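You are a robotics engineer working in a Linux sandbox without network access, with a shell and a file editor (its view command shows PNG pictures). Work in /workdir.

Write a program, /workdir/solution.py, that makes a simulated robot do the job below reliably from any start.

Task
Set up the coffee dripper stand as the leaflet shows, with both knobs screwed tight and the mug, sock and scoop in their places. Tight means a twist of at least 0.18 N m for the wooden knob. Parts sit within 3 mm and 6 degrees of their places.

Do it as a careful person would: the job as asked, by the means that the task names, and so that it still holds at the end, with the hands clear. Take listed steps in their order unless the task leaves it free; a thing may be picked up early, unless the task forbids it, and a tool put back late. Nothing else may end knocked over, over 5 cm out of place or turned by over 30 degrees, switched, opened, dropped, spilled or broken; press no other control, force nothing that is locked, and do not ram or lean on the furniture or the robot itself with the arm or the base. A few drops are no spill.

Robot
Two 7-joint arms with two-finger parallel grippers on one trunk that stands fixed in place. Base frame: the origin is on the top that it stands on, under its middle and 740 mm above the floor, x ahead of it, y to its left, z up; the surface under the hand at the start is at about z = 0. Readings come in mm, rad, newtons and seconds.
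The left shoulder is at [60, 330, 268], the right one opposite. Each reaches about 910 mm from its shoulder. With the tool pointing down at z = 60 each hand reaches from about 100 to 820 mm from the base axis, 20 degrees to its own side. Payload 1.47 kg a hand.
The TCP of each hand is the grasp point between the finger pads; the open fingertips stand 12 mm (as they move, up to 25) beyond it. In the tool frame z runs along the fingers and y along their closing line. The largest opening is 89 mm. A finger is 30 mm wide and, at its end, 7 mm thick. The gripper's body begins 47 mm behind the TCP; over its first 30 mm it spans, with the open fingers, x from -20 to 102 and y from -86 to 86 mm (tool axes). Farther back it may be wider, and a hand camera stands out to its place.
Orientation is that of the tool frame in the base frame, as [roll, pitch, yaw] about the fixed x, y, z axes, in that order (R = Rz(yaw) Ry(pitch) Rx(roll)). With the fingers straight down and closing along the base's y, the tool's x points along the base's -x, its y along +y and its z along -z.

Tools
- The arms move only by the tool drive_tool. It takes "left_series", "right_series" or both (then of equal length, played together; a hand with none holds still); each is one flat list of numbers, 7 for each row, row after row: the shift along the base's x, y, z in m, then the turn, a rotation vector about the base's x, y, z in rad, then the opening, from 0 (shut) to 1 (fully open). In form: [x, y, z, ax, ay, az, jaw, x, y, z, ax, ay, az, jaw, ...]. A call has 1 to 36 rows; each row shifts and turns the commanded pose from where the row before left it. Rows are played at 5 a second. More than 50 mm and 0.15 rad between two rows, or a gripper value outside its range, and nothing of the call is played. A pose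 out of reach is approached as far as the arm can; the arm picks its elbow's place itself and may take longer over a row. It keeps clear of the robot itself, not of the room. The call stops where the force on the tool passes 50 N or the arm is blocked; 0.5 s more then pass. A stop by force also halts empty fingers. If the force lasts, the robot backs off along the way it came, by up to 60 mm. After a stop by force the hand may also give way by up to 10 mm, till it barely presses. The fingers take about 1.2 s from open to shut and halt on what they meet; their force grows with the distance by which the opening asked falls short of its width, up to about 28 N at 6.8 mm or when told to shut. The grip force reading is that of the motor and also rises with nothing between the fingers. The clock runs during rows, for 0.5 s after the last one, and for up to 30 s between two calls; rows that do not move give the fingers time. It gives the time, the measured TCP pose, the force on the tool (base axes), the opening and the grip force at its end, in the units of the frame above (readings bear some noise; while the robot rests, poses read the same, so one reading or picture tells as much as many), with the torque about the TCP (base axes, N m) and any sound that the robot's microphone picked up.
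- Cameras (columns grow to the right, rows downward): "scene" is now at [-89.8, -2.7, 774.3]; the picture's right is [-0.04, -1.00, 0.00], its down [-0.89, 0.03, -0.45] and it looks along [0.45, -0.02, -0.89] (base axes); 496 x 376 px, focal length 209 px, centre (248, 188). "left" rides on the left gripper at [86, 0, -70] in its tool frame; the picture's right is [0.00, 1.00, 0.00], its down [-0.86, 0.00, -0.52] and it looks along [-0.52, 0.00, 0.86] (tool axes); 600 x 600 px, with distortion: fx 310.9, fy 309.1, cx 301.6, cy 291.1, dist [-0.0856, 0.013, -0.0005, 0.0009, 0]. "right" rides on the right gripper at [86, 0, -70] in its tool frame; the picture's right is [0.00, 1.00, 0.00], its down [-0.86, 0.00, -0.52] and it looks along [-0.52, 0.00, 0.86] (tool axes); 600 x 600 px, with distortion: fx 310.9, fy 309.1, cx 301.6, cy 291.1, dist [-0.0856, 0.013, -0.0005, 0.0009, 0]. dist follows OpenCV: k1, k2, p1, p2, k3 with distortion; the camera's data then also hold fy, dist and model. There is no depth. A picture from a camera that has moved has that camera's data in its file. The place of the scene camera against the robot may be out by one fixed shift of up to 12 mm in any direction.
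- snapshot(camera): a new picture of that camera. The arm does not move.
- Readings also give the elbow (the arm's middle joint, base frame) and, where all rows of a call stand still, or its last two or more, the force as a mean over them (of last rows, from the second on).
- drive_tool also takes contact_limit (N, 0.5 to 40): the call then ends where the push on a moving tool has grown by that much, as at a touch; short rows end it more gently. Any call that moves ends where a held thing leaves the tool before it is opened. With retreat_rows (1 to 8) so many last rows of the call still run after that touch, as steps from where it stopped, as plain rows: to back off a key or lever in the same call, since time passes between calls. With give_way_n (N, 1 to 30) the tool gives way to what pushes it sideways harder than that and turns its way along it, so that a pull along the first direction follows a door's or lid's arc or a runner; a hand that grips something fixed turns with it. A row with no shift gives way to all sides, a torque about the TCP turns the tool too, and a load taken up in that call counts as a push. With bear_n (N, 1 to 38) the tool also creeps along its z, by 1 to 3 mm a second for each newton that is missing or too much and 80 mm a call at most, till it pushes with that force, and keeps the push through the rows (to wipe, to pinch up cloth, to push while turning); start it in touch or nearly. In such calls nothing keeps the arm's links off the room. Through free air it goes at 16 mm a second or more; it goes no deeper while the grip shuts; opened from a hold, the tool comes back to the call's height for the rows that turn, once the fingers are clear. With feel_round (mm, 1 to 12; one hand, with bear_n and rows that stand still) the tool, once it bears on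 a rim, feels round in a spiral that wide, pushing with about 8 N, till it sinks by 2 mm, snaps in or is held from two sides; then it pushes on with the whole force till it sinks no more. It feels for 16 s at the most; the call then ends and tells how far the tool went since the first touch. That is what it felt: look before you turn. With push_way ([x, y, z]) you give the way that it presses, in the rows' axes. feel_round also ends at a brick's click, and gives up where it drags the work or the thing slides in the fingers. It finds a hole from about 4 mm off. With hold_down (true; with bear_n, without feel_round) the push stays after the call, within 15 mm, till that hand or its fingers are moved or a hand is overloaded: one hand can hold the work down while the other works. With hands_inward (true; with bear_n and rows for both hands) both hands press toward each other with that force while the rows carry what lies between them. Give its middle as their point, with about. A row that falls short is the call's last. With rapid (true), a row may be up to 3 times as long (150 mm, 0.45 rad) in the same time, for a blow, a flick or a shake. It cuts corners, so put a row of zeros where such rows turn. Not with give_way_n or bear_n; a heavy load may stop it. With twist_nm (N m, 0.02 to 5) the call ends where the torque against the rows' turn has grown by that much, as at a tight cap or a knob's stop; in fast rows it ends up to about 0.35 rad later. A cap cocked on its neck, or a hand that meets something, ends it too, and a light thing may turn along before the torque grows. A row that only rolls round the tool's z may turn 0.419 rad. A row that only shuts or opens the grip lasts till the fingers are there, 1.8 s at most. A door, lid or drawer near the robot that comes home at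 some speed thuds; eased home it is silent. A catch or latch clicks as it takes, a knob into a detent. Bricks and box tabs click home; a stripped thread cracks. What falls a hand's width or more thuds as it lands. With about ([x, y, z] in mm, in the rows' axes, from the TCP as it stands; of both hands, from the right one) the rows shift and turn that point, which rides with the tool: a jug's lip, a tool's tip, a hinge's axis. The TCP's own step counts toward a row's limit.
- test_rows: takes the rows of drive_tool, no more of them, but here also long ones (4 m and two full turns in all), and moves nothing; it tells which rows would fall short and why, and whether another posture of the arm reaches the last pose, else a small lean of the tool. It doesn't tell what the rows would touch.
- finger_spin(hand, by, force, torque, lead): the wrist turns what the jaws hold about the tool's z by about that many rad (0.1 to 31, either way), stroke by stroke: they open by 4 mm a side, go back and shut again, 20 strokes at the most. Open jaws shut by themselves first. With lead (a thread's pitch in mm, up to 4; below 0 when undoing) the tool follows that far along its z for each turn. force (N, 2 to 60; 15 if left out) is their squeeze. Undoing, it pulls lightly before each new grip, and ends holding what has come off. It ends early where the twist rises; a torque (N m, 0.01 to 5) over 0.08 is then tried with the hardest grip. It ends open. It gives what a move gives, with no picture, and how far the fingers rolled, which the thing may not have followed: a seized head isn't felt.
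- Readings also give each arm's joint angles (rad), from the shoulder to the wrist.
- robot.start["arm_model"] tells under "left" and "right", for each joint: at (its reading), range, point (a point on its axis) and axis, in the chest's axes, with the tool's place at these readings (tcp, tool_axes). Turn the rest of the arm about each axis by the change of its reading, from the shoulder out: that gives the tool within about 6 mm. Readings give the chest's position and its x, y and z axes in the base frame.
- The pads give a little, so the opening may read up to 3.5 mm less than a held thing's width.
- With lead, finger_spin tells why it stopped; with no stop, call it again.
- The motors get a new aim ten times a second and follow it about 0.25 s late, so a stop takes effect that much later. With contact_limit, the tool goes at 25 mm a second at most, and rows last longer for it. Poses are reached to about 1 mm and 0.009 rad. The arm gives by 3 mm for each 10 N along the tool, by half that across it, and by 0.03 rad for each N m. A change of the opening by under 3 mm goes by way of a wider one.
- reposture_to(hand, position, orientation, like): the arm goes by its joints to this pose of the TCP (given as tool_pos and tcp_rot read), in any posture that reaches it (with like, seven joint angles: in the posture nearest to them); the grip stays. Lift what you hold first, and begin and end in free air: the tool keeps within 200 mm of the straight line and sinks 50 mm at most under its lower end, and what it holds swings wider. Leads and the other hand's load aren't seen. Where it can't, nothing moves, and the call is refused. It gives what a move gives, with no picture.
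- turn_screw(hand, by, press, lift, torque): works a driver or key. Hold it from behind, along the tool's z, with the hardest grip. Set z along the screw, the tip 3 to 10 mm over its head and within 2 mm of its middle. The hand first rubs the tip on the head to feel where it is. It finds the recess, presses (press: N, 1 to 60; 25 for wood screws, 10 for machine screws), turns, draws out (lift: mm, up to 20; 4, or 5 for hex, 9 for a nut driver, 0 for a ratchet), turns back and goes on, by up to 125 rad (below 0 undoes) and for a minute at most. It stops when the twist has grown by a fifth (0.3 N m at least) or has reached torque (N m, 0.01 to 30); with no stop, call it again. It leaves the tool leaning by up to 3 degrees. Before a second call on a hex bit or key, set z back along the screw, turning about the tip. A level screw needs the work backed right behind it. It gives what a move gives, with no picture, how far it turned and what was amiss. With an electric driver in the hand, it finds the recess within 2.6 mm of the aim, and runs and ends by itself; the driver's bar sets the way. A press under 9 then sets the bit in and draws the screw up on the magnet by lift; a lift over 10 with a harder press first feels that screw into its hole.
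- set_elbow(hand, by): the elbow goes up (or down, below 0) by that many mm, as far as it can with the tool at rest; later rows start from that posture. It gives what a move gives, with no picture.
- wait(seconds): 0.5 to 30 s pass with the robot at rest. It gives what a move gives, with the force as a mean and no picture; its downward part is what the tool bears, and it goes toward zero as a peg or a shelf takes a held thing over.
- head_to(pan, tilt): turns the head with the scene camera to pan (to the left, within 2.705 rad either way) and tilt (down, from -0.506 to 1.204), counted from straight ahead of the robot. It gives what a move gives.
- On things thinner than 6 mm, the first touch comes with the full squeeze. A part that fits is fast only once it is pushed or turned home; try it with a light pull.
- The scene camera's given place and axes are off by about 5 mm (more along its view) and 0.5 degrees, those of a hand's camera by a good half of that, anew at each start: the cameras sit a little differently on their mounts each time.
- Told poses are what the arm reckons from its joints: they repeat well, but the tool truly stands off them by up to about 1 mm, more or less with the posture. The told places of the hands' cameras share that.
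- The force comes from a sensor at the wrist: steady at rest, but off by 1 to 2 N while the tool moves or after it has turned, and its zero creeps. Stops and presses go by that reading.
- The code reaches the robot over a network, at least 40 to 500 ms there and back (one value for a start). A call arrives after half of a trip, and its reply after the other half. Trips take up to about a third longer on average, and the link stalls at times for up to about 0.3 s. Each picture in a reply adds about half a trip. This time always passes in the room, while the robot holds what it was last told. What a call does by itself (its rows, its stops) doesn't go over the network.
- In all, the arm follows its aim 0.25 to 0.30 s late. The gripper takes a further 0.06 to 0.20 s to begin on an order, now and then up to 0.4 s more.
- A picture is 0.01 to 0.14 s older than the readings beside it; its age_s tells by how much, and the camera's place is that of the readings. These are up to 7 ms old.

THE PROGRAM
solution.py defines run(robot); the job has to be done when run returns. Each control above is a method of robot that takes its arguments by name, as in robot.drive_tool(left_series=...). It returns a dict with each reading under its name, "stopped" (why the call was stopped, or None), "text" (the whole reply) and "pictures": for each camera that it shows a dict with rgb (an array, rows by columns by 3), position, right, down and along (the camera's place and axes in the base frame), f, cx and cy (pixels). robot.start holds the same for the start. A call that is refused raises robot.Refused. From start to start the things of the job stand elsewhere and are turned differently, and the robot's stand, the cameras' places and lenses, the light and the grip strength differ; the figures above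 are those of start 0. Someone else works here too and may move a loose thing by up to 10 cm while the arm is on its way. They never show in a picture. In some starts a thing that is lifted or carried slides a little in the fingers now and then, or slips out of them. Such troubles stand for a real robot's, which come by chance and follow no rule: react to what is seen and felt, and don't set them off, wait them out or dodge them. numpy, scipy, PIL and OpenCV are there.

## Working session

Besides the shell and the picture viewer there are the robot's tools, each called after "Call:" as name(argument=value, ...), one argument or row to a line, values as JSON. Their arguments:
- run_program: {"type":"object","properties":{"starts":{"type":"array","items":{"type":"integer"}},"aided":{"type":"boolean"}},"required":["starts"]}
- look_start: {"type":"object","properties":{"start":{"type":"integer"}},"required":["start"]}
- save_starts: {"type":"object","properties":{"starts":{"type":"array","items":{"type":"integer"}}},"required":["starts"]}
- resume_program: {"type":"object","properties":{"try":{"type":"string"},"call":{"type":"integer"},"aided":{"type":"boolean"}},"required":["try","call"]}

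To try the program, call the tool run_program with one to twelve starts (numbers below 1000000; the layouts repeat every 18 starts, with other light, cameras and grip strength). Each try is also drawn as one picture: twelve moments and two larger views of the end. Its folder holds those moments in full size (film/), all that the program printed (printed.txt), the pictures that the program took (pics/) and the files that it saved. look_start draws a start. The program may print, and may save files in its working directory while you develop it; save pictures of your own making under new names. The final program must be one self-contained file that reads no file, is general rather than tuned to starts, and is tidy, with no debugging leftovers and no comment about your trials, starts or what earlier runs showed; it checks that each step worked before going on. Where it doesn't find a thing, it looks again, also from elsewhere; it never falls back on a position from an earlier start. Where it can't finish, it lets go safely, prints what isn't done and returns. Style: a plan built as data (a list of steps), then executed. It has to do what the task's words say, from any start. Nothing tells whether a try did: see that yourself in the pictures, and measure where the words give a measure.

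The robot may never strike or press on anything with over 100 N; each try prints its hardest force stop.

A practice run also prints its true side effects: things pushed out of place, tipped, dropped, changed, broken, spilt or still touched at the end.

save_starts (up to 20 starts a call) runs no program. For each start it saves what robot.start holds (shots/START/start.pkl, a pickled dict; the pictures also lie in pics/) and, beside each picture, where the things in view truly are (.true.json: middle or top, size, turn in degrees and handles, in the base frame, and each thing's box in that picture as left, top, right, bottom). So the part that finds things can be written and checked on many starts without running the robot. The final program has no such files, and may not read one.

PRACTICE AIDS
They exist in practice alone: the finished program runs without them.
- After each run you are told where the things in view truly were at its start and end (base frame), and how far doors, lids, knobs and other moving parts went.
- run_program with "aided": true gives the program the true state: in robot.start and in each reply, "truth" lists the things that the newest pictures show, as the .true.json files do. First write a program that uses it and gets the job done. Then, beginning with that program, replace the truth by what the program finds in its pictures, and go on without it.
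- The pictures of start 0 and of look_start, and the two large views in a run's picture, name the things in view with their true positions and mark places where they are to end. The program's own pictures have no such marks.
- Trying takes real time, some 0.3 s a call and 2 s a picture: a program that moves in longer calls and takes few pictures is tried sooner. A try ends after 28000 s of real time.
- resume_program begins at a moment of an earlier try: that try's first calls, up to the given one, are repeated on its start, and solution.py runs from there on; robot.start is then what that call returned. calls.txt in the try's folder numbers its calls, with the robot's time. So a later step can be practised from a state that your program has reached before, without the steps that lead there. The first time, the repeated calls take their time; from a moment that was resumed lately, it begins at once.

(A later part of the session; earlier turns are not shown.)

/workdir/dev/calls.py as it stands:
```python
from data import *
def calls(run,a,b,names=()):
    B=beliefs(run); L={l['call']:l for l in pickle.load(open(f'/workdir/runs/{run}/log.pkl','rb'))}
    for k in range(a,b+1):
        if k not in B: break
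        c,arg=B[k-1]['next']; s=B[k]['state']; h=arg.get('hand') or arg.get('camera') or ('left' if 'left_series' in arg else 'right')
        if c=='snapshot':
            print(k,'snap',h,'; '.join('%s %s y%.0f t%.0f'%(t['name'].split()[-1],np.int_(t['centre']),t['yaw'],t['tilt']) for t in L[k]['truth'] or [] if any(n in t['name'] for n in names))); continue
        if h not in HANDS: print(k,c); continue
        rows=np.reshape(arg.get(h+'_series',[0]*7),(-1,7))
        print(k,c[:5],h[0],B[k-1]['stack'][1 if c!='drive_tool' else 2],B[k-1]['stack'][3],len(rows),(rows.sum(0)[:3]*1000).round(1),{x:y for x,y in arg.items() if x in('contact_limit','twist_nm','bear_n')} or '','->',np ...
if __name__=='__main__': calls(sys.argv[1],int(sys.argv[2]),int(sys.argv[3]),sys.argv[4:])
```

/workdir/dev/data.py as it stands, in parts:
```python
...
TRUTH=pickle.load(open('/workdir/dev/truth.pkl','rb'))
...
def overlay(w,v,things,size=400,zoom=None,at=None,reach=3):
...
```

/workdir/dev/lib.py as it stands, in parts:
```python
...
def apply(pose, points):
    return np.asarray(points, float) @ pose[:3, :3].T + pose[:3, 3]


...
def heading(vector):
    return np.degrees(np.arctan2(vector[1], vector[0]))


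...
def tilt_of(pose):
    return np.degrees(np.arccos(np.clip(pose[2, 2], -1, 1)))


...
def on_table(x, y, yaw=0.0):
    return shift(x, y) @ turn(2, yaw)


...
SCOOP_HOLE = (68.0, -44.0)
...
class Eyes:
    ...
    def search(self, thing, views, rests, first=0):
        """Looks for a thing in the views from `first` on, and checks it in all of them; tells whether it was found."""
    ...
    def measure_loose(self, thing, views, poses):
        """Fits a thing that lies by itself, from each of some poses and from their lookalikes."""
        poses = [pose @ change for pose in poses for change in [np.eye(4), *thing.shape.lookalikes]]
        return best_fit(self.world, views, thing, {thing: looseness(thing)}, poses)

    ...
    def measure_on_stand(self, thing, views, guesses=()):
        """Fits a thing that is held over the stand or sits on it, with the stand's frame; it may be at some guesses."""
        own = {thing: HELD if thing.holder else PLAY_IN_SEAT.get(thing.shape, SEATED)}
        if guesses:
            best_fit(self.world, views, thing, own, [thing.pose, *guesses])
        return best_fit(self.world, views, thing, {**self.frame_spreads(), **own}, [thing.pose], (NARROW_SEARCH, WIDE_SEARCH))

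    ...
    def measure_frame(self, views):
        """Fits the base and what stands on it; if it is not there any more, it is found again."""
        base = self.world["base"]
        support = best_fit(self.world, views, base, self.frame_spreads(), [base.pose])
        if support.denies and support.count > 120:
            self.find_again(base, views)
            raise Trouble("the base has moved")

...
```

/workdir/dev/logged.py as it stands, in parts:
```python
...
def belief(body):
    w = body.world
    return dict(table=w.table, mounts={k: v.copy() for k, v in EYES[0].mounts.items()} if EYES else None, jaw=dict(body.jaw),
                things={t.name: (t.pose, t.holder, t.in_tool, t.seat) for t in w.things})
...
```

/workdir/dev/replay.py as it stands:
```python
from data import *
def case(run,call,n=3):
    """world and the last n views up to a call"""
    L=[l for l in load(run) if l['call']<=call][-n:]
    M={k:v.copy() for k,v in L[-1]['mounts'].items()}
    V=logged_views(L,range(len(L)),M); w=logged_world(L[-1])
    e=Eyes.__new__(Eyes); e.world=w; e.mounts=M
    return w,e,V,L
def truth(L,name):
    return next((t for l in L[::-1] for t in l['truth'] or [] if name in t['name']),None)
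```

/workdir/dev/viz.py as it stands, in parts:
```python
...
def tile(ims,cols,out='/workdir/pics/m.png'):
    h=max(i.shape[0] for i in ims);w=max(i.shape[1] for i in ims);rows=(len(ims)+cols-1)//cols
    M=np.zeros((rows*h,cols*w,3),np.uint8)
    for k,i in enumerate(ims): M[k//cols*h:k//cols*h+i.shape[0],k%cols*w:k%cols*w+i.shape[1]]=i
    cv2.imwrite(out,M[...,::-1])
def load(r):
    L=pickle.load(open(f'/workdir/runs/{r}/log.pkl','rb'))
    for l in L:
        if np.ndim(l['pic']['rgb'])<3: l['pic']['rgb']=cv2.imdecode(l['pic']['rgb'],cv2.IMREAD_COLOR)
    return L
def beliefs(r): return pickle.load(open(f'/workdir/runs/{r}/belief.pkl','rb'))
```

```bash
cd /workdir; cat dev/r_probe.py | head -40; for r in 166 150; do echo "#### $r"; grep -E "post|touch|lower|grip" runs/024_start$r/trace.txt | grep -v -E "roll|loose|leg |still" | cut -c1-150 | awk '{ if ($3=="touch") printf "%s ", $NF; else print }' | head -34 ; done
```

```text
def run(robot):
    w=World(); body=Body(robot,w); h='left'; body.jaw[h]=0; body.jaw['right']=w.opening['right']/FULL_OPENING
    z0=w.tool[h][2,3]
    def say(tag):
        r=robot.snapshot(camera='right')
        print(tag,'dz %.2f'%(w.tool[h][2,3]-z0),body.readings[h+'_force'],[(t['name'][-4:],t['centre'],t['tilt']) for t in r.get('truth') or [] if t['name'] in('dripper post','dripper top','wooden knob') and t['centre'][2]>60])
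    say('start')
    s=body.glide(h,raised(w.tool[h],6),step=1,contact_limit=TOUCH); say('pull 4N %s'%s)
    body.play(h,[np.zeros(6)]*3); say('rest')
    for k in range(8):
        body.play(h,[np.r_[0,0,.8,0,0,0],np.zeros(6),np.zeros(6),np.zeros(6)]); say('up')
#### 166
  54  139    grip right 56.8 57
0.8]   74  174    lower True [-0.1 -0.   0.8]
  85  200 == left post into its socket
  97  224    grip left 20.0 20
 109  244    on stand post A 3 0.86/608 [ 5.4 39.9  1.6 -1.3] belief [390.6 201.5 157.9] -127/2 true [390.0, 200.0, 158.0] 144/2
0.3]  116  256    on stand post A 2 0.89/421 [ 1.1  0.6  0.3 -1.2] belief [391.6 203.6 118.7] -128/0 true [391.0, 203.0, 118.0] 145/0
 116  256    lower True [ 0.1  0.3 -0.1]
 120  262    on stand post A 2 0.95/500 [ 1.7  1.5  0.2 -1.6] belief [391.6 203.7 119.6] -128/0 true [391.0, 203.0, 118.0] 145/0
 120  262   checked post A True [ 0.   0.   0.  -1.6]
 120  262 == right post into its socket
 130  284   TROUBLE the post B is not where it was
 130  284 == right post into its socket
 132  286    FIND AGAIN post B
 144  309    grip left 20.0 20
 152  323    on stand post B 1 0.72/271 [   3.    42.     0.5 -179.9] belief [313.8  95.9 160. ] 54/1 true [311.0, 93.0, 161.0] -37/0
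 152  323    on stand post B 1 0.73/271 [   3.3   41.9    0.5 -180. ] belief [314.   96.2 159.9] 54/0 true [311.0, 93.0, 161.0] -37/0
13.8] 13.6] 13.4] 13.4] 13.1] 12.8] 13.1] ] 12.9] ] 13.2] 13.1] 12.6] 12.9] 12.7] 12.8] 12.6] 12.7] 12.5]  274  530    lower False [ 3.1  1.3 14.4]
 275  532   TROUBLE the post B did not go in
 275  532 == right post into its socket
 277  534    on stand post B 1 0.80/281 [   2.6   45.1    1.3 -180. ] belief [311.2  93.1 163.1] 54/1 true [308.0, 90.0, 165.0] -36/1
 277  534    on stand post B 1 0.78/279 [  3.1  45.3   1.5 179.7] belief [311.2  92.9 163.3] 53/1 true [308.0, 90.0, 165.0] -36/1
13.5] 13.1] 13.2] ] 12.7] 13.1] 12.9] 12.7] 12.3] 12.3] 12.2] 12.4] 12.2] 12.5] 12.3] 12.2] 12.6] ] ]  400  745    lower False [ 3.3  0.7 15. ]
 401  747   TROUBLE the post B did not go in
 401  747 == right post into its socket
 403  748    on stand post B 1 0.79/282 [  4.5  46.7   2.2 179.7] belief [311.2  93.2 164.6] 54/2 true [308.0, 90.0, 166.0] -36/2
 403  748    on stand post B 1 0.86/271 [  2.6  47.3   0.6 179.7] belief [310.5  92.5 165.3] 53/1 true [308.0, 90.0, 166.0] -36/2
13.8] 13.8] 13.8] 13.7] 13.9] 13.8] 13.6] 13.8] 13.6] 13.8] 13.6] 13.9] 13.4] ] 13.7] 13.4] 13.5] 13.4] 13.4]  519  944    lower False [ 2.7  0.3 14.5]
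 520  946   TROUBLE the post B did not go in
 520  946 == right post into its socket
 522  952   TROUBLE the post B slipped out of the fingers
 522  952 == right post into its socket
 525  956    FIND AGAIN post B
 540  986    grip right 20.0 20
 552 1010    on stand post B 3 0.86/580 [  0.6  44.7   0.1 -88.8] belief [311.6  92.5 162.7] 145/0 true [312.0, 94.0, 162.0] 54/0
#### 150
  55  145    grip left 56.7 57
0.]   69  167    lower True [-0.  0.  0.]
  80  188 == right post into its socket
  90  206    grip left 20.1 20
 101  226    on stand post B 3 0.80/502 [   2.1   45.1    0.5 -178.7] belief [382.2 141.8 163.2] -137/0 true [383.0, 141.0, 163.0] 131/0
 101  226    on stand post B 3 0.83/501 [   2.    45.2    0.4 -175. ] belief [382.2 141.7 163.4] -134/0 true [383.0, 141.0, 163.0] 131/0
14.2] 15.8] 14.1] 15.7] 15.5] 15.3] 15.5] 15.3] 15.3] 15.6] ] 14.9] 15.1] ] ] 15.2] 13.6] 14.7] 14.5]  201  359    lower False [ 1.9 -0.2 19. ]
 202  360   TROUBLE the post B did not go in
 202  360 == right post into its socket
 208  367    on stand post B 3 0.91/511 [  3.7  45.8   1.6 176.9] belief [379.9 142.5 163.9] -142/2 true [381.0, 142.0, 163.0] 126/2
15.6] 15.8] ]  224  389    on stand post B 2 0.93/390 [  1.    0.9   0.2 178.8] belief [379.6 141.6 119. ] -140/0 true [381.0, 141.0, 118.0] 129/0
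 224  389    lower True [ 1.4 -1.1  0.8]
 228  394    on stand post B 2 0.91/500 [   1.3    1.7    0.1 -173.8] belief [378.3 140.4 119.9] -133/0 true [382.0, 141.0, 118.0] 129/0
 228  394   checked post B True [   0.     0.     0.  -173.8]
 228  394 == left post into its socket
 241  418    grip left 20.1 20
 255  444    on stand post A 3 0.81/673 [ 1.4 45.4  0.3 -5.6] belief [277.   53.5 163.6] 35/0 true [276.0, 52.0, 164.0] -49/0
 255  444    on stand post A 3 0.83/681 [ 1.1 45.4  0.3 -9.1] belief [277.6  53.4 163.7] 32/0 true [276.0, 52.0, 164.0] -49/0
 255  444   TROUBLE the post A has shifted in the fingers
 255  444 == left post into its socket
 268  472    on stand post A 3 0.75/505 [ 1.6 44.9  0.1  3.1] belief [278.2  53.3 163.1] 44/0 true [277.0, 52.0, 163.0] -40/0
 268  472    on stand post A 3 0.88/497 [ 1.9 44.8  0.2  8.7] belief [278.   53.7 163.1] 50/0 true [277.0, 52.0, 163.0] -40/0
 268  472   TROUBLE the post A has shifted in the fingers
 268  472 == left post into its socket
 275  486    on stand post A 3 0.81/607 [ 2.  44.9  0.3 -7.4] belief [279.6  54.  163.2] 34/0 true [279.0, 53.0, 163.0] -49/0
 275  486    on stand post A 3 0.80/617 [ 1.8 45.   0.3 -8.8] belief [280.1  53.7 163.2] 32/0 true [279.0, 53.0, 163.0] -49/0
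 275  486   TROUBLE the post A has shifted in the fingers
 275  486 == left post into its socket
 286  512    on stand post A 3 0.82/530 [ 0.9 45.4  0.6  5.8] belief [278.   53.9 163.7] 47/1 true [277.0, 53.0, 163.0] -40/0
 286  512    on stand post A 3 0.82/528 [ 1.1 45.4  0.6  7.1] belief [277.8  53.9 163.7] 48/1 true [277.0, 53.0, 163.0] -40/0
 286  512   TROUBLE the post A has shifted in the fingers
 286  512 == left post into its socket
 297  537    on stand post A 3 0.92/568 [ 1.  45.1  0.6  4.9] belief [276.7  54.  163.3] 46/1 true [278.0, 52.0, 163.0] -47/1
13.1] 14.3]  310  554    on stand post A 2 0.81/430 [0.3 1.1 0.3 0.3] belief [278.2  53.3 119.4] 40/0 true [279.0, 51.0, 118.0] -52/0
```

```bash
cd /workdir/dev; export OMP_NUM_THREADS=1 OPENBLAS_NUM_THREADS=1; python3 calls.py 024_start166 138 153 post | cut -c1-200; cat > t.py <<'E'
from replay import *
w,e,V,L=case('024_start166',152,1)
s=w['post B']; h=s.holder
print(s.in_tool.round(2), e.mounts)
ims=[overlay(w,V[0],[s,w['base']],600)]
print(s.centre)
e.measure_frame(V); print(s.centre)
r=e.measure_on_stand(s,V); print(r,s.centre,s.in_tool.round(2))
ims.append(overlay(w,V[0],[s,w['base']],600))
tile(ims,2)
E
python3 t.py
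```

```text
138 repos l <genexpr> travel 1 [0 0 0]  -> [251.9 -87.   80.8] o 40.0 F [0.4 0.1 0.2] 
139 snap left post [ 262 -105   10] y33 t90; post [391 203 118] y145 t0
140 drive l new fingers_round 1 [  1.5  -6.1 -12.3]  -> [252.8 -93.5  68.9] o 40.0 F [0.1 0.2 0.2] 
141 drive l fingers_round __enter__ 3 [ 0.6  0.4 -0.4]  -> [253.8 -93.3  68. ] o 40.0 F [0.2 0.1 0.3] 
142 drive l new fingers_round 3 [  5.2  -8.5 -38.2] {'contact_limit': 4.0} -> [ 258.2 -101.    29.8] o 40.0 F [ 0.1  0.6 -0.2] 
143 snap left post [ 262 -105   10] y33 t90; post [391 203 118] y145 t0
144 drive l grip new 2 [0. 0. 0.]  -> [ 258.3 -101.4   30.1] o 20.0 F [-0.2 -0.3  0. ] 
145 drive l new pick 3 [ 0.  0. 25.]  -> [ 258.6 -100.7   54.3] o 20.0 F [ 0.2  0.1 -1.3] 
146 drive l new pick 1 [-0.3 -0.7  0.8]  -> [ 258.7 -101.9   55.8] o 20.0 F [ 0.2 -0.2 -0.6] 
147 repos r <genexpr> travel 1 [0 0 0]  -> [ 124.7 -708.4  384. ] o 39.6 F [-0.1 -0.2  0.1] 
148 repos r <genexpr> travel 1 [0 0 0]  -> [-302.1 -457.5  384.1] o 39.6 F [-0.3  0.  -0.3] 
149 repos l <genexpr> travel 1 [0 0 0]  -> [ 257.5 -100.9  123.2] o 20.0 F [ 0.2 -0.2 -1. ] 
150 repos l <genexpr> travel 1 [0 0 0]  -> [299.5  76.7 238.7] o 20.0 F [ 2.1  0.1 -0.2] 
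151 repos l <genexpr> travel 1 [0 0 0]  -> [299.4  76.5 168.2] o 20.0 F [ 1.9  0.4 -0.3] 
152 snap left post [311  93 161] y-37 t0; post [391 203 118] y145 t0
153 drive l new fit_in 1 [-2.8 -3.1  2.9]  -> [296.9  73.7 171.6] o 20.0 F [ 1.4  0.1 -0.6] 
[[ -0.26  -0.    -0.97 107.25]
 [ -0.     1.    -0.     0.02]
 [  0.97   0.    -0.26  49.77]
 [  0.     0.     0.     1.  ]] {'scene': array([0., 0., 0., 0., 0., 0.]), 'left': array([ 3.19,  0.05, -0.14, -0.  ,  0.  , -0.  ]), 'right': array([-1.98, -1.45, -3.25,  0.  , -0.  , -0.  ])}
[311.37  92.62 162.72]
[311.37  92.62 162.72]
Support(share=np.float64(0.7232472324723247), count=np.int64(271)) [313.83  95.93 160.02] [[ -0.25   0.    -0.97 109.09]
 [  0.01   1.    -0.     0.08]
 [  0.97  -0.01  -0.25  53.32]
 [  0.     0.     0.     1.  ]]
```

View /workdir/pics/m.png

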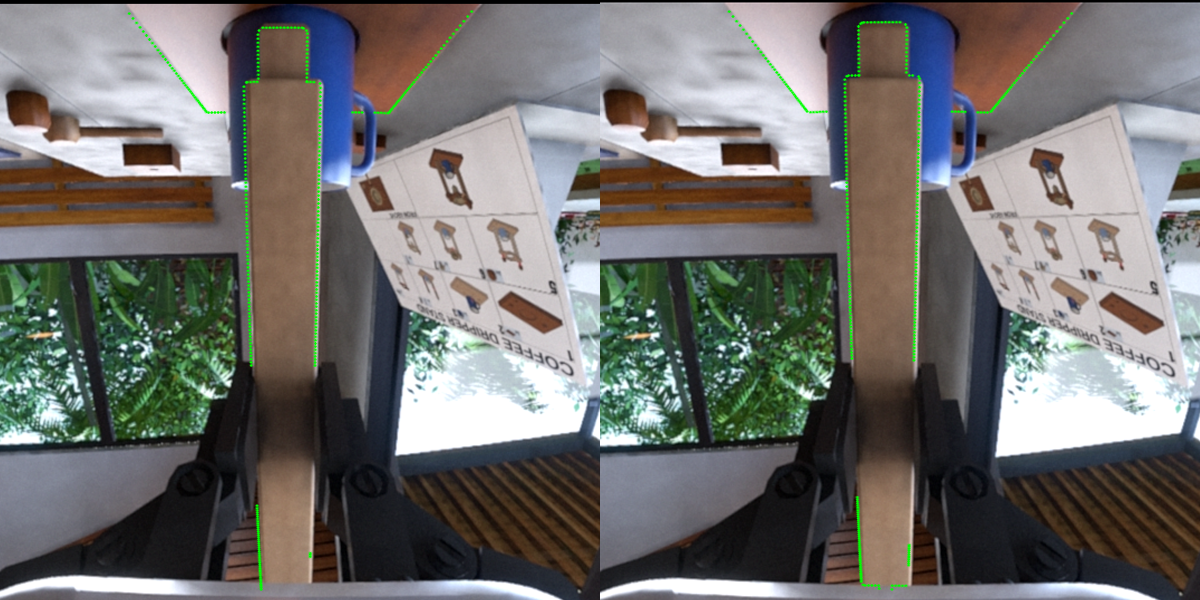

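```bash
cd /workdir/dev; export OMP_NUM_THREADS=1 OPENBLAS_NUM_THREADS=1; cat > t.py <<'E'
from data import *
import collections
res=collections.defaultdict(list)
for f in sorted(glob.glob('/workdir/runs/02[34]_*/belief.pkl')+glob.glob('/workdir/runs/018_*/belief.pkl')):
    run=f.split('/')[3]; B=pickle.load(open(f,'rb')); cur={}
    for k in sorted(B):
        held={n:v[1] for n,v in B[k]['things'].items() if v[1]}
        for n,h in held.items():
            o=B[k]['state'][h+'_opening']
            if o>5: cur.setdefault(n,[k,o,[]])[2].append(o)
        for n in list(cur):
            if n not in held:
                k0,o0,os=cur.pop(n); d=np.array(os)-o0; m=d[np.abs(d).argmax()]
                res[n.split()[0]].append(round(m,1))
                if abs(m)>1: print(run,n,k0,o0,m.round(1),'at',k0+int((np.abs(d)>1).argmax()),B[k0+int((np.abs(d)>1).argmax())-1]['stack'][1:5])
for n in res: print(n,len(res[n]),sorted(collections.Counter(np.abs(res[n]).round(1).tolist()).items()))
E
python3 t.py; cd ..; grep -E "scoop|touch" runs/024_start155/trace.txt | sed -n '/== scoop/,$p' | grep -v -E "loose|leg |still" | cut -c1-150 | awk '{ if ($3=="touch") printf "%s ", $NF; else print }' | head -30
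```

```text
018_start126 scoop 577 34.0 -1.2 at 597 ['<genexpr>', 'follow_path', 'travel', 'new']
018_start129 scoop 493 34.0 -1.3 at 557 ['glide', 'lower', 'new', 'fit_in']
018_start130 sock 410 13.9 -4.7 at 411 ['glide', 'pick', 'carry', 'advance']
023_start139 scoop 498 33.9 -1.1 at 541 ['glide', 'new', 'lower', 'new']
023_start140 top 221 18.9 -5.0 at 222 ['glide', 'new', 'pick', 'carry']
024_start153 scoop 553 34.0 -1.2 at 577 ['<genexpr>', 'follow_path', 'travel', 'new']
024_start155 scoop 510 34.0 -1.2 at 586 ['glide', 'new', 'lower', 'new']
024_start158 top 199 18.9 -4.8 at 201 ['glide', 'new', 'pick', 'carry']
mug 35 [(0.0, 33), (0.4, 1), (1.0, 1)]
post 74 [(0.0, 73), (0.3, 1)]
top 33 [(0.0, 30), (0.4, 1), (4.8, 1), (5.0, 1)]
knob 59 [(0.0, 49), (0.3, 1), (0.4, 5), (0.6, 3), (0.8, 1)]
sock 33 [(0.0, 25), (0.3, 1), (0.4, 3), (0.5, 2), (0.6, 1), (4.7, 1)]
scoop 35 [(0.0, 25), (0.3, 3), (0.4, 1), (0.7, 1), (1.1, 1), (1.2, 3), (1.3, 1)]
 498 1028 == scoop into its hole
 522 1079    on stand scoop 3 0.91/348 [   6.5   45.7    1.9 -105.2] belief [533.5  66.5 107.2] -47/2 true [533.0, 66.0, 107.0] -46/1
16.2] ] 15.9] 15.8] 15.6] ] 14.6]  554 1123   TROUBLE the scoop did not go in
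 554 1123 == scoop into its hole
 563 1144    on stand scoop 3 0.91/313 [   7.    47.2    4.2 -105.3] belief [531.7  63.5 108.6] -47/4 true [531.0, 63.0, 108.0] -46/4
16.6] ] 15.9] 15.5] 15.4] 15.3] 15.3]  603 1198   TROUBLE the scoop did not go in
 603 1198 == scoop into its hole
 615 1229 == scoop into its hole
 642 1288    on stand scoop 3 0.95/300 [  5.5  46.3   1.8 150.3] belief [532.7  58.3 107.8] -151/2 true [533.0, 60.0, 109.0] -149/2
]  648 1300    on stand scoop 2 0.77/154 [  1.1  -0.8   0.3 150.3] belief [534.7  63.   60.7] -151/0 true [535.0, 64.0, 62.0] -150/1
 654 1316    on stand scoop 2 0.95/150 [  0.8  -0.8   0.9 150.7] belief [533.5  62.6  60.8] -151/1 true [534.0, 64.0, 62.0] -150/0
 654 1316   checked scoop False [  0.    0.    0.  150.7]
 654 1316 == scoop into its hole
 654 1316    adjust scoop [  0.  150.7]
 668 1346    on stand scoop 2 0.99/149 [  1.4  -0.9   0.4 128.6] belief [534.1  63.5  60.7] -173/0 true [535.0, 65.0, 62.0] -173/0
 668 1346   checked scoop False [  0.    0.    0.  128.6]
 668 1346 == scoop into its hole
 668 1346    adjust scoop [  0.  128.6]
 681 1372    on stand scoop 2 0.99/151 [  1.2  -1.    0.7 106.8] belief [534.   63.4  60.6] 165/1 true [534.0, 64.0, 62.0] 165/0
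 681 1372   checked scoop False [  0.    0.    0.  106.8]
 681 1372 == scoop into its hole
 681 1372    adjust scoop [  0.  106.8]
 691 1396   TROUBLE the scoop cannot be moved that way
 695 1403    on stand scoop 2 0.97/147 [  0.4  -0.8   0.2 107. ] belief [534.2  62.6  60.8] 166/0 true [536.0, 64.0, 62.0] 165/0
 695 1403   checked scoop False [  0.   0.   0. 107.]
 695 1403   TROUBLE the scoop cannot be moved that way
 695 1403 == scoop into its hole
 695 1403    adjust scoop [  0. 107.]
 709 1431    on stand scoop 2 0.98/146 [ 0.7 -0.9  0.3 85.5] belief [533.9  62.4  60.7] 144/0 true [535.0, 64.0, 62.0] 144/0
 709 1431   checked scoop False [ 0.   0.   0.  85.5]
```

```bash
cd /workdir/dev; export OMP_NUM_THREADS=1 OPENBLAS_NUM_THREADS=1; python3 calls.py 024_start155 516 532 scoop base | cut -c1-200; cat > t.py <<'E'
from data import *
B=beliefs('024_start155')
for k in (519,521,522,523,524,525,526,527,563,564,565,566,567,642,643,644,645,646,648):
    b=B[k]['things']['base'][0]; s=B[k]['things']['scoop'][0]
    print(k,'hole',apply(b,(*SCOOP_HOLE,22)).round(1),round(heading(b[:3,0]),1),'tip',s[:3,3].round(1),tilt_of(s).round(1))
print(apply(on_table(463,29,59),(*SCOOP_HOLE,22)))
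E
python3 t.py
```

```text
516 repos r <genexpr> travel 1 [0 0 0]  -> [529.7 -20.1 320.8] o 33.6 F [-1.2  0.6 -0.7] 
517 repos r <genexpr> travel 1 [0 0 0]  -> [ 583.6 -106.3  193.5] o 33.6 F [-3.1  1.3 -0.6] 
518 repos r <genexpr> travel 1 [0 0 0]  -> [ 584.2 -106.7  124.2] o 33.6 F [-3.1  1.3 -0.7] 
519 snap right base [463  29  11] y58 t0; scoop [533  66 107] y-46 t1; block [679 283  13] y45 t0
520 repos r <genexpr> travel 1 [0 0 0]  -> [576.3 -76.  123.4] o 33.6 F [-2.6  0.6 -0.2] 
521 repos r <genexpr> travel 1 [0 0 0]  -> [557.5 -55.  113.1] o 33.6 F [-0.4 -0.5 -0.1] 
522 snap right base [463  29  11] y58 t0; scoop [533  66 107] y-46 t1; block [679 283  13] y45 t0
523 drive l new fit_in 1 [ 0.3 -3.1 -1.1]  -> [549.   76.8 152.9] o 34.0 F [ 0.5 -0.1  0.2] 
524 drive l new lower 2 [  0.3  -0.4 -24.9]  -> [549.6  76.4 127.7] o 34.0 F [ 0.1 -0.1  0.2] 
525 drive l new lower 17 [ -0.3   0.  -24.7] {'contact_limit': 4.0} -> [549.5  75.8 124.2] o 34.0 F [-0.1 -0.1  0.4] STOP
526 drive l new lower 1 [-0.2  0.6  3.8]  -> [549.5  76.6 127.8] o 34.0 F [ 0.1  0.4 -0.5] 
527 drive l new lower 1 [-1.4  1.9  0.2]  -> [548.3  78.2 127.7] o 34.0 F [ 0.3  0.1 -0.1] 
528 drive l new lower 17 [ -0.2   0.3 -24.7] {'contact_limit': 4.0} -> [548.4  78.5 124. ] o 34.0 F [-0.3 -0.2  0.3] STOP
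529 drive l new lower 1 [-0.3  0.   4. ]  -> [547.2  78.3 127.8] o 34.0 F [-0.1 -0.1 -0.2] 
530 drive l new lower 1 [ 3.3 -3.9  0.2]  -> [550.8  75.1 127.7] o 34.0 F [-0.2 -0.4 -0.2] 
531 drive l lower new 3 [-0.3 -0.7  0.3]  -> [550.7  74.1 127.7] o 34.0 F [-0.1 -0.1 -0.1] 
532 drive l new lower 17 [ -0.2   0.3 -24.7] {'contact_limit': 4.0} -> [551.3  73.9 123.9] o 34.0 F [ 0.3 -0.3  1. ] STOP
519 hole [535.   66.2  22. ] 58.7 tip [534.9  66.4  51.3] 0.3
521 hole [535.   66.2  22. ] 58.7 tip [534.9  66.4  51.3] 0.3
522 hole [534.1  61.9  22. ] 58.6 tip [533.3  68.3  51.8] 1.9
523 hole [534.1  61.9  22. ] 58.6 tip [533.4  61.8  51. ] 0.3
524 hole [534.1  61.9  22. ] 58.6 tip [534.7  61.6  25.7] 0.2
525 hole [534.1  61.9  22. ] 58.6 tip [534.5  60.8  22.2] 0.3
526 hole [534.1  61.9  22. ] 58.6 tip [534.6  62.6  25.7] 0.4
527 hole [534.1  61.9  22. ] 58.6 tip [532.6  64.2  25.7] 0.5
563 hole [534.1  61.9  22. ] 58.5 tip [528.7  66.3  53.2] 4.2
564 hole [534.1  61.9  22. ] 58.5 tip [533.8  61.3  50.4] 0.1
565 hole [534.1  61.9  22. ] 58.5 tip [534.   61.8  26.5] 0.1
566 hole [534.1  61.9  22. ] 58.5 tip [534.4  61.6  22.6] 0.1
567 hole [534.1  61.9  22. ] 58.5 tip [533.5  63.1  25.4] 0.1
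642 hole [534.4  61.9  22.1] 58.8 tip [531.4  57.2  52.4] 1.7
643 hole [534.4  61.9  22.1] 58.8 tip [533.8  62.8  51. ] 0.2
644 hole [534.4  61.9  22.1] 58.8 tip [534.9  62.8  26.2] 0.3
645 hole [534.4  61.9  22.1] 58.8 tip [534.1  61.7  26.1] 0.3
646 hole [534.4  61.9  22.1] 58.8 tip [534.9  63.    5.1] 0.4
648 hole [535.2  62.3  22.1] 58.6 tip [534.5  63.1   5.2] 0.3
[535.74  64.63  22.  ]
```

```bash
cd /workdir; sed -n '/== scoop/,$p' runs/024_start153/trace.txt | cut -c1-150 | head -30; cd dev;  python3 calls.py 024_start153 533 543 scoop | cut -c1-200; grep -B8 -A3 "knob B did not" ../runs/024_start149/trace.txt | cut -c1-150; grep -B12 -A6 "has moved" ../runs/024_start153/trace.txt | cut -c1-150
```

```text
 528 1013 == scoop into its hole
 530 1019    loose scoop 1 0.95/137 belief [746.  316.8  11.6] 174/84 true [746.0, 316.0, 8.0] -3/86
 530 1019   leg scoop ('left', True, np.float64(12.6)) cpu 8
 533 1032    still scoop True [4.1 0.5] belief [745.7 312.9  10.3] 175/84 true [746.0, 316.0, 8.0] -3/86
 537 1038    still scoop True [3.  0.2] belief [745.8 315.5  11.8] 175/84 true [746.0, 316.0, 8.0] -3/86
 540 1044   TROUBLE the left hand was stopped: stopped in row 2 (left hand): the held thing left the tool; the commanded pose is now the measured one
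 540 1044 == scoop into its hole
 542 1046    loose scoop 1 0.07/129 belief [745.8 315.5  11.8] 175/84 true [746.0, 316.0, 8.0] -3/86
 542 1046    FIND AGAIN scoop
 542 1046    loose scoop 1 1.00/121 belief [819.1 323.6   9.6] 61/87 true [819.0, 324.0, 8.0] 61/86
 544 1051    loose scoop 1 1.00/127 belief [818.6 323.7   8.7] 60/87 true [819.0, 324.0, 8.0] 61/86
 544 1051   leg scoop ('left', True, np.float64(10.1)) cpu 3
 547 1060    still scoop True [2.7 0.5] belief [820.9 322.6   8.3] 60/87 true [819.0, 324.0, 8.0] 61/86
 552 1066    still scoop True [1.9 0.1] belief [822.6 322.    7.7] 60/87 true [819.0, 324.0, 8.0] 61/86
 553 1068    grip left 34.0 34
 557 1074    EDGE left
 558 1079    edged False [248.  60.]
 566 1091    on stand scoop 3 0.83/267 [ 14.8  49.6   8.4 -14.2] belief [273.2 129.5 110.4] -176/8 true [273.0, 130.0, 111.0] -176/8
 566 1091    on stand scoop 3 0.83/263 [ 14.9  49.9   8.5 -14.9] belief [272.8 129.6 110.7] -177/9 true [273.0, 130.0, 111.0] -176/8
 566 1091   TROUBLE the scoop has shifted in the fingers
 566 1091 == scoop into its hole
 566 1091   leg scoop ('left', False, np.float64(9.0)) cpu 6
 571 1126    EDGE left
 572 1133    edged False [240.  57.]
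 573 1133    EDGE left
 574 1139    edged False [68. 15.]
 580 1151 == scoop into its hole
 582 1154    loose scoop 1 0.96/120 belief [258.4 -53.1   9.8] -131/87 true [258.0, -52.0, 8.0] -131/86
 582 1154   leg scoop ('right', True, np.float64(5.2)) cpu 3
 588 1170    still scoop True [1.8 0.1] belief [258.3 -51.3   9.8] -130/87 true [258.0, -52.0, 8.0] -131/86
533 snap left scoop [746 316   8] y-3 t86; block [698 251  13] y40 t0
534 drive l new fingers_round 2 [  5.1  -8.3 -14.8]  -> [724.3 364.4  70. ] o 52.4 F [ 0.3  0.  -0.3] 
535 drive l fingers_round __enter__ 3 [-0.2  0.8  0.3]  -> [724.3 365.5  69.8] o 52.4 F [ 0.1  0.1 -0.1] 
536 drive l new fingers_round 3 [ 14.5 -10.7 -35.3] {'contact_limit': 4.0} -> [738.3 354.3  35.6] o 52.4 F [-0.2 -0.1  0.6] 
537 snap left scoop [746 316   8] y-3 t86; block [698 251  13] y40 t0
538 drive l grip new 2 [0. 0. 0.]  -> [736.6 354.4  33.4] o 0.0 F [ 0.2 -0.1 -0.1] STOP
539 drive l let_go fingers_round 2 [0. 0. 0.]  -> [736.4 354.3  34.1] o 52.0 F [ 0.1 -0.4  2.7] 
540 drive l new let_go 6 [-20.3  14.3  49.1]  -> [716.5 369.   81.8] o 52.0 F [ 0.2 -0.1 -0.2] 
541 repos l <genexpr> travel 1 [0 0 0]  -> [702.9 330.4 169. ] o 52.0 F [ 0.6 -0.3  0.4] 
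542 snap left scoop [819 324   8] y61 t86; block [698 251  13] y40 t0
543 repos l <genexpr> travel 1 [0 0 0]  -> [724.2 315.4 147.1] o 52.0 F [-1.6 -0.4  0.8] 
 319  622    still knob B True [0.6 0. ] belief [604.3 179.9  12.5] -0/0 true [604.0, 180.0, 13.0] 81/0
 323  626    still knob B True [0.5 0. ] belief [604.3 179.4  12.5] -0/0 true [604.0, 180.0, 13.0] 81/0
 324  628    grip left 27.6 27.5
 336  651    on stand knob B 3 0.81/124 [ 1.7 24.7  0.5 89.8] belief [191.3 217.6 257.9] 155/0 true [191.0, 216.0, 258.0] -131/0
 340  659     touch True [-0.2 -0.2  6. ]
 342  659    on stand knob B 2 0.76/45 [ 3.2  8.4  0.4 89.8] belief [191.4 221.  241.5] 155/0 true [190.0, 217.0, 240.0] -131/0
 344  663    CAUGHT False -0.0 [-0.1, -0.2, -0.2]
 344  663    lower False [-0.2 -0.4  9.9]
 345  664   TROUBLE the knob B did not go in
 345  664 == right knob screwed tight
 345  664   leg knob B ('left', True, np.float64(4.3)) cpu 1
 354  682    on stand knob B 3 0.83/58 [ 4.  22.3  1.  60. ] belief [187.7 216.3 255.5] 125/1 true [187.0, 215.0, 256.0] -161/0
  24   44    loose knob A 6 0.73/148 belief [571.2 396.8  12.5] 0/0 true [574.0, 396.0, 13.0] 25/0
  24   44    loose knob B 6 0.67/147 belief [549.1  44.2  12.5] -0/0 true [551.0, 43.0, 13.0] 53/0
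  28   81    loose beaker 7 0.99/68 
  45  117    loose base 6 0.83/2154 belief [376.5  59.2  11. ] -160/0 true [376.0, 59.0, 11.0] -160/0
  45  117 == mug into the recess
  47  124    loose mug 1 0.76/154 belief [ 333.9 -204.3   33. ] 50/0 true [335.0, -204.0, 33.0] 51/0
  47  124   leg mug ('left', True, np.float64(3.6)) cpu 0
  54  139    still mug True [0.6 0.2] belief [ 334.4 -204.5   33. ] 50/0 true [335.0, -204.0, 33.0] 51/0
  58  144    still mug True [0.2 0. ] belief [ 334.4 -204.3   33. ] 50/0 true [335.0, -204.0, 33.0] 51/0
  59  147    grip left 56.8 57
  71  169    FIND AGAIN base
  71  169    loose base 3 0.76/637 belief [356.8 111.9  11. ] -161/0 true [358.0, 111.0, 11.0] -161/0
  71  169   TROUBLE the base has moved
  71  169 == mug into the recess
  71  169   leg mug ('left', True, np.float64(3.5)) cpu 0
  78  182    on stand mug 3 0.77/454 [ 1.2 26.   0.7  2. ] belief [359.7 119.5  77.2] 82/1 true [361.0, 119.0, 77.0] 81/0
  78  182    on stand mug 3 0.76/453 [ 1.2 26.   0.5  2.4] belief [359.6 119.6  77.1] 82/1 true [361.0, 119.0, 77.0] 81/0
  85  196     touch True [-0.1 -0.2  0.6]
  87  196    on stand mug 2 0.81/295 [ 0.5  0.8  0.4 -0.9] belief [359.9 118.1  51.8] 79/0 true [361.0, 118.0, 51.0] 79/0
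```

```bash
cd /workdir; grep -E "scoop" runs/024_start153/trace.txt | cut -c1-150 | head -8; grep -h "loose scoop" runs/02[34]*/trace.txt runs/018*/trace.txt | awk '{split($11,a,"/"); n=NF; print}' | python3 -c "
import sys,re
for l in sys.stdin:
    m=re.search(r'\] (-?\d+)/(\d+) true .*\] (-?\d+)/(\d+)',l)
    if m and abs((int(m[1])-int(m[3])+180)%360-180)>20: print(l.strip()[:150])
"; sed -n 1,164p src/62_search.py
```

```text
  24   44    loose scoop 6 0.81/194 belief [746.  317.9   8.9] 173/88 true [746.0, 316.0, 8.0] -3/86
 528 1013 == scoop into its hole
 530 1019    loose scoop 1 0.95/137 belief [746.  316.8  11.6] 174/84 true [746.0, 316.0, 8.0] -3/86
 530 1019   leg scoop ('left', True, np.float64(12.6)) cpu 8
 533 1032    still scoop True [4.1 0.5] belief [745.7 312.9  10.3] 175/84 true [746.0, 316.0, 8.0] -3/86
 537 1038    still scoop True [3.  0.2] belief [745.8 315.5  11.8] 175/84 true [746.0, 316.0, 8.0] -3/86
 540 1044 == scoop into its hole
 542 1046    loose scoop 1 0.07/129 belief [745.8 315.5  11.8] 175/84 true [746.0, 316.0, 8.0] -3/86
527  941    loose scoop 1 0.06/121 belief [344.3 -33.7   8.5] 0/86 true [366.0, -40.0, 9.0] 92/86
24   44    loose scoop 6 0.81/194 belief [746.  317.9   8.9] 173/88 true [746.0, 316.0, 8.0] -3/86
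530 1019    loose scoop 1 0.95/137 belief [746.  316.8  11.6] 174/84 true [746.0, 316.0, 8.0] -3/86
542 1046    loose scoop 1 0.07/129 belief [745.8 315.5  11.8] 175/84 true [746.0, 316.0, 8.0] -3/86
18   31    loose scoop 5 0.77/97 belief [746.1 316.8  10.2] 176/87 true [746.0, 316.0, 8.0] -3/86


# -------------------------------------------------------------------------------------------------- finding things

def find_table(views, cell=PLANK / 16):
    """Pose of the table's top, from the edges and plank seams that the views show; the robot has the wall behind it."""
    ticks = np.arange(-140, 141) * cell
    plane = np.stack(np.broadcast_arrays(ticks[None, :], ticks[:, None], 0.0), -1)
    total, count = np.zeros(plane.shape[:2] + (5,), np.float32), np.zeros(plane.shape[:2] + (1,), np.float32)
    for view in views:
        pixels = view.project(plane)
        known = cv2.erode(view.sample((~view.hidden).astype(np.float32), pixels), np.ones((5, 5))) > 0.99
        smooth = cv2.medianBlur(view.tones, 5)
        tones = view.sample(smooth, pixels)[..., [WARMTH, BRIGHTNESS]] * np.float32((3, 1))
        seams = np.clip((view.tones - smooth)[..., BRIGHTNESS], 0, 0.08) * view.like("grey")
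        seams = view.sample(cv2.dilate(seams, np.ones((3, 3))), pixels)
        total += np.dstack([*np.gradient(cv2.GaussianBlur(tones, (0, 0), 0.8), axis=(1, 0)), seams]) * known[..., None]
        count += known[..., None]
    slopes, seams = np.split(total / np.maximum(count, 1), [4], axis=2)
    slopes, seams = slopes / (norm(slopes, axis=2, keepdims=True) + 0.05), seams[..., 0] / 0.08
    half_x, half_y = np.round(TABLE_HALF / cell).astype(int)
    best = (-np.inf, None)
    for yaw in range(180):
        frame, spin = turn(2, yaw), cv2.getRotationMatrix2D((140, 140), yaw, 1.0)
        turned, lines = (cv2.warpAffine(image, spin, seams.shape) for image in (slopes, seams))
        along, across = (np.hypot(*(turned[..., c] * frame[0, k] + turned[..., c + 2] * frame[1, k] for c in (0, 1)))
                         for k in (0, 1))
        lines = lines - (np.roll(lines, 3, 0) + np.roll(lines, -3, 0)) / 2
        sides, lines = (cv2.blur(image, (2 * half_x + 1, 1)) * half_x for image in (across - along, lines))
        ends = cv2.blur(along - across, (1, 2 * half_y + 1)) * half_y
        score = sum(np.roll(sides, k * half_y, 0) + np.roll(ends, k * half_x, 1) for k in (1, -1))
        score += sum(np.roll(lines, 16 * k, 0) for k in range(-2, 3))
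        for foot in apply(inverse(frame), list(SHOULDER.values())):
            score[:, np.abs(ticks - foot[0]) > TABLE_HALF[0] - 30] = -np.inf
            score[np.abs(ticks - foot[1]) > TABLE_HALF[1] - 30] = -np.inf
        row, column = np.unravel_index(score.argmax(), score.shape)
        if score[row, column] > best[0]:
            best = (score[row, column], frame @ shift(ticks[column], ticks[row]))
    return best[1] @ turn(2, 180 * (best[1][0, 1] > 0))


def covered(view, things):
    """Mask of the pixels that the robot or these things take up."""
    mask = np.zeros(view.size[::-1], np.uint8)
    for thing in things:
        for solid in thing.shape.solids:
            view.fill(mask, apply(view.pose_of(thing), solid.corners))
    grow = 2 * int(view.focal[0] / 110) + 1
    return (cv2.dilate(mask, np.ones((grow, grow), np.uint8)) > 0) | view.hidden


class Evidence:
    """How well the colours in some views bear out a shape at given poses; other things' pixels count for nothing."""

    def __init__(self, world, views, thing):
        self.world, self.views, self.shape = world, views, thing.shape
        self.palette = sorted(set(self.shape.colours))
        self.dot_layer = np.array([self.palette.index(colour) for colour in self.shape.dot_colours])
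        self.maps, self.free = [], []
        for view in views:
            others = [other for other in world.located() if other is not thing and not (
                thing.shape is SOCK and other.shape is BEAKER)]
            free = ~covered(view, others)
            against = 0.35 + 0.65 * view.like("grey")
            layers = [(view.like(colour) - (1 - view.like(colour)) * against) * free for colour in self.palette]
            self.maps.append(np.pad(np.array(layers, np.float32), ((0, 0), (1, 1), (1, 1))))
            self.free.append(np.pad(free, 1))

    def weigh(self, poses, index, count=None):
        """For each pose, in one view: the pixels for it less those against it, the pixels seen, and all of its pixels."""
        view, shape, dots = self.views[index], self.shape, slice(count)
        rotations = np.swapaxes(poses[:, :3, :3], 1, 2)
        points = shape.dots[dots] @ rotations + poses[:, None, :3, 3]
        facing = np.einsum("pnj,pnj->pn", shape.normals[dots] @ rotations, view.eye - points)
        weight = np.maximum(facing, 0) * view.focal[0] ** 2 / np.maximum(view.depth(points), 100) ** 3
        weight *= shape.dot_area * len(shape.dots) / points.shape[1]
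        column, row = np.moveaxis(np.clip(view.project(points) + 1.5, 0, view.size + 1).astype(int), 2, 0)
        return ((weight * self.maps[index][self.dot_layer[dots], row, column]).sum(1),
                (weight * self.free[index][row, column]).sum(1), weight.sum(1))

    def score(self, poses):
        return sum(self.weigh(poses, index, 400)[0] for index in range(len(self.views)))

    def judge(self, pose):
        """The share of the visible surface that has the right colour (-1 to 1), and the share that is best seen."""
        support, seen, whole = np.array([self.weigh(pose[None], index) for index in range(len(self.views))])[..., 0].T
        return support.sum() / max(seen.sum(), 1.0), (seen / np.maximum(whole, 1.0)).max()

    def seeds(self, index, rest, spacing):
        """Places on the table near which a view shows the shape's colours."""
        view = self.views[index]
        shown = cv2.morphologyEx(np.uint8(self.maps[index].max(0)[1:-1, 1:-1] > 0.3), cv2.MORPH_OPEN, np.ones((3, 3)))
        rows, columns = np.nonzero(shown[::2, ::2])
        if not len(rows):
            return np.zeros((0, 2))
        points = view.on_plane(np.c_[columns, rows] * 2.0, apply(rest, self.shape.centre)[2])
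        cells = np.unique(np.round(points[self.world.inside_table(points) > -10, :2] / spacing), axis=0)
        reach = int(min(0.4 * self.shape.radius, 32) / spacing)
        around = np.array(list(itertools.product(range(-reach, reach + 1), repeat=2)))
        places = np.unique((cells[:, None] + around).reshape(-1, 2), axis=0) * spacing
        return places[self.world.inside_table(np.c_[places, np.zeros(len(places))]) > 0.3 * self.shape.radius - 20]

    def best_poses(self, rests, first=0):
        """For each way of lying, the pose on the table that fits best, with its score; tries the views from `first` on."""
        random, found = np.random.default_rng(2), []
        spacing = float(np.clip(self.shape.radius / 10, 5, 20))
        for rest in rests:
            centred = shift(*-apply(rest, self.shape.centre)[:2]) @ rest
            round_ = self.shape.spins and abs(rest[2, 2]) > 0.99
            yaws = [0.0] if round_ else np.radians(np.arange(0, 360, 15 if self.shape.radius < 80 else 10))
            tries = []
            for index in range(first, len(self.views)):
                places = np.array([(x, y, yaw) for x, y in self.seeds(index, rest, spacing) for yaw in yaws])
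                if len(places):
                    scores = np.concatenate([self.weigh(laid(part, centred), index, 70)[0]
                                             for part in np.array_split(places, len(places) // 3000 + 1)])
                    tries += distinct(places[np.argsort(-scores)[:600]], self.shape.radius)
            if not tries:
                continue
            tries = np.array(tries)
            for size in (1.0, 0.7, 0.5, 0.3, 0.2, 0.1):
                moves = random.normal(0, 1, (len(tries), 30, 3)) * size * (spacing, spacing, 0.2 * (not round_))
                moves[:, 0] = 0
                moved = tries[:, None] + moves
                scores = self.score(laid(moved.reshape(-1, 3), centred)).reshape(len(tries), -1)
                order = np.argsort(-scores.max(1))[:max(3, len(tries) * 2 // 3)]
                tries = moved[order, scores[order].argmax(1)]
            found.append((scores.max(), laid(tries[:1], centred)[0]))
        return sorted(found, key=lambda entry: -entry[0])


class SheetEvidence(Evidence):
    """The leaflet is large, flat and often close to a camera, so its pixels are counted along their rays.

    It stands with its back to the wall; all pixels count against a pose in which it does not.
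    """

    def weigh(self, poses, index, count=None):
        view, sheets = self.views[index], poses @ SHEET
        pixels = evenly_spread(6 * (count or 600))[:, :2] * (view.size - 1)
        column, row = (pixels + 1.5).astype(int).T
        eye = np.einsum("pj,pjk->pk", view.eye - sheets[:, :3, 3], sheets[:, :3, :3])[:, None]
        rays = view.rays(pixels) @ sheets[:, :3, :3]
        t = -eye[..., 1:2] / np.where(np.abs(rays[..., 1:2]) < 1e-6, 1e-6, rays[..., 1:2])
        weight = ((np.abs(eye + t * rays)[..., ::2] < SHEET_HALF) & (t > 0)).all(-1) * view.size.prod() / len(pixels)
        seen, backed = weight @ self.free[index][row, column], poses[:, :3, 1] @ self.world.table[:3, 1] > 0.75
        return np.where(backed, weight @ self.maps[index][0, row, column], -seen), seen, weight.sum(1)


def laid(places, rest):
    """Poses from rows of (x, y, yaw)."""
    poses = np.tile(np.eye(4), (len(places), 1, 1))
    poses[:, :3, :3], poses[:, :2, 3] = axis_rotation(2, places[:, 2]), places[:, :2]
    return poses @ rest


def distinct(places, radius, count=6):
    """The first few of the rows (x, y, yaw) that are not near one another."""
    kept = []
    while len(places) and len(kept) < count:
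        kept.append(places[0])
        turned = np.abs(np.angle(np.exp(1j * (places[:, 2] - places[0, 2]))))
        places = places[(norm(places[:, :2] - places[0, :2], axis=1) > 0.4 * radius) | (turned > 0.7)]
    return kept
```

```bash
cd /workdir/dev; export OMP_NUM_THREADS=1 OPENBLAS_NUM_THREADS=1; cat > t.py <<'E'
from replay import *
print({l:[(t['centre'][2],t['tilt']) for t in TRUTH[l] if t['name']=='coffee scoop'] for l in TRUTH})
ims=[]
for run,call in (('024_start153',530),('024_start153',533),('024_start153',544),('024_start155',500),('024_start146',None),('024_start154',None)):
    if call is None or run=='024_start155':
        call=[int(l.split()[0]) for l in open(f'/workdir/runs/{run}/trace.txt') if 'loose scoop 1' in l][0]
    w,e,V,L=case(run,call,1); s=w['scoop']
    e.measure_loose(s,V,[s.pose])
    ims.append(overlay(w,V[0],[s],400))
tile(ims,3)
E
python3 t.py
```

```text
{0: [(9.0, 86)], 1: [(9.0, 86)], 2: [(9.0, 86)], 3: [(9.0, 86)], 4: [(9.0, 86)], 5: [(9.0, 86)], 6: [(9.0, 86)], 7: [(9.0, 86)], 8: [(9.0, 86)], 9: [(8.0, 86)], 10: [(9.0, 86)], 11: [(9.0, 86)], 12: [(9.0, 86)], 13: [(9.0, 86)], 14: [(9.0, 86)], 15: [(9.0, 86)], 16: [(9.0, 86)], 17: [(9.0, 86)]}
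```

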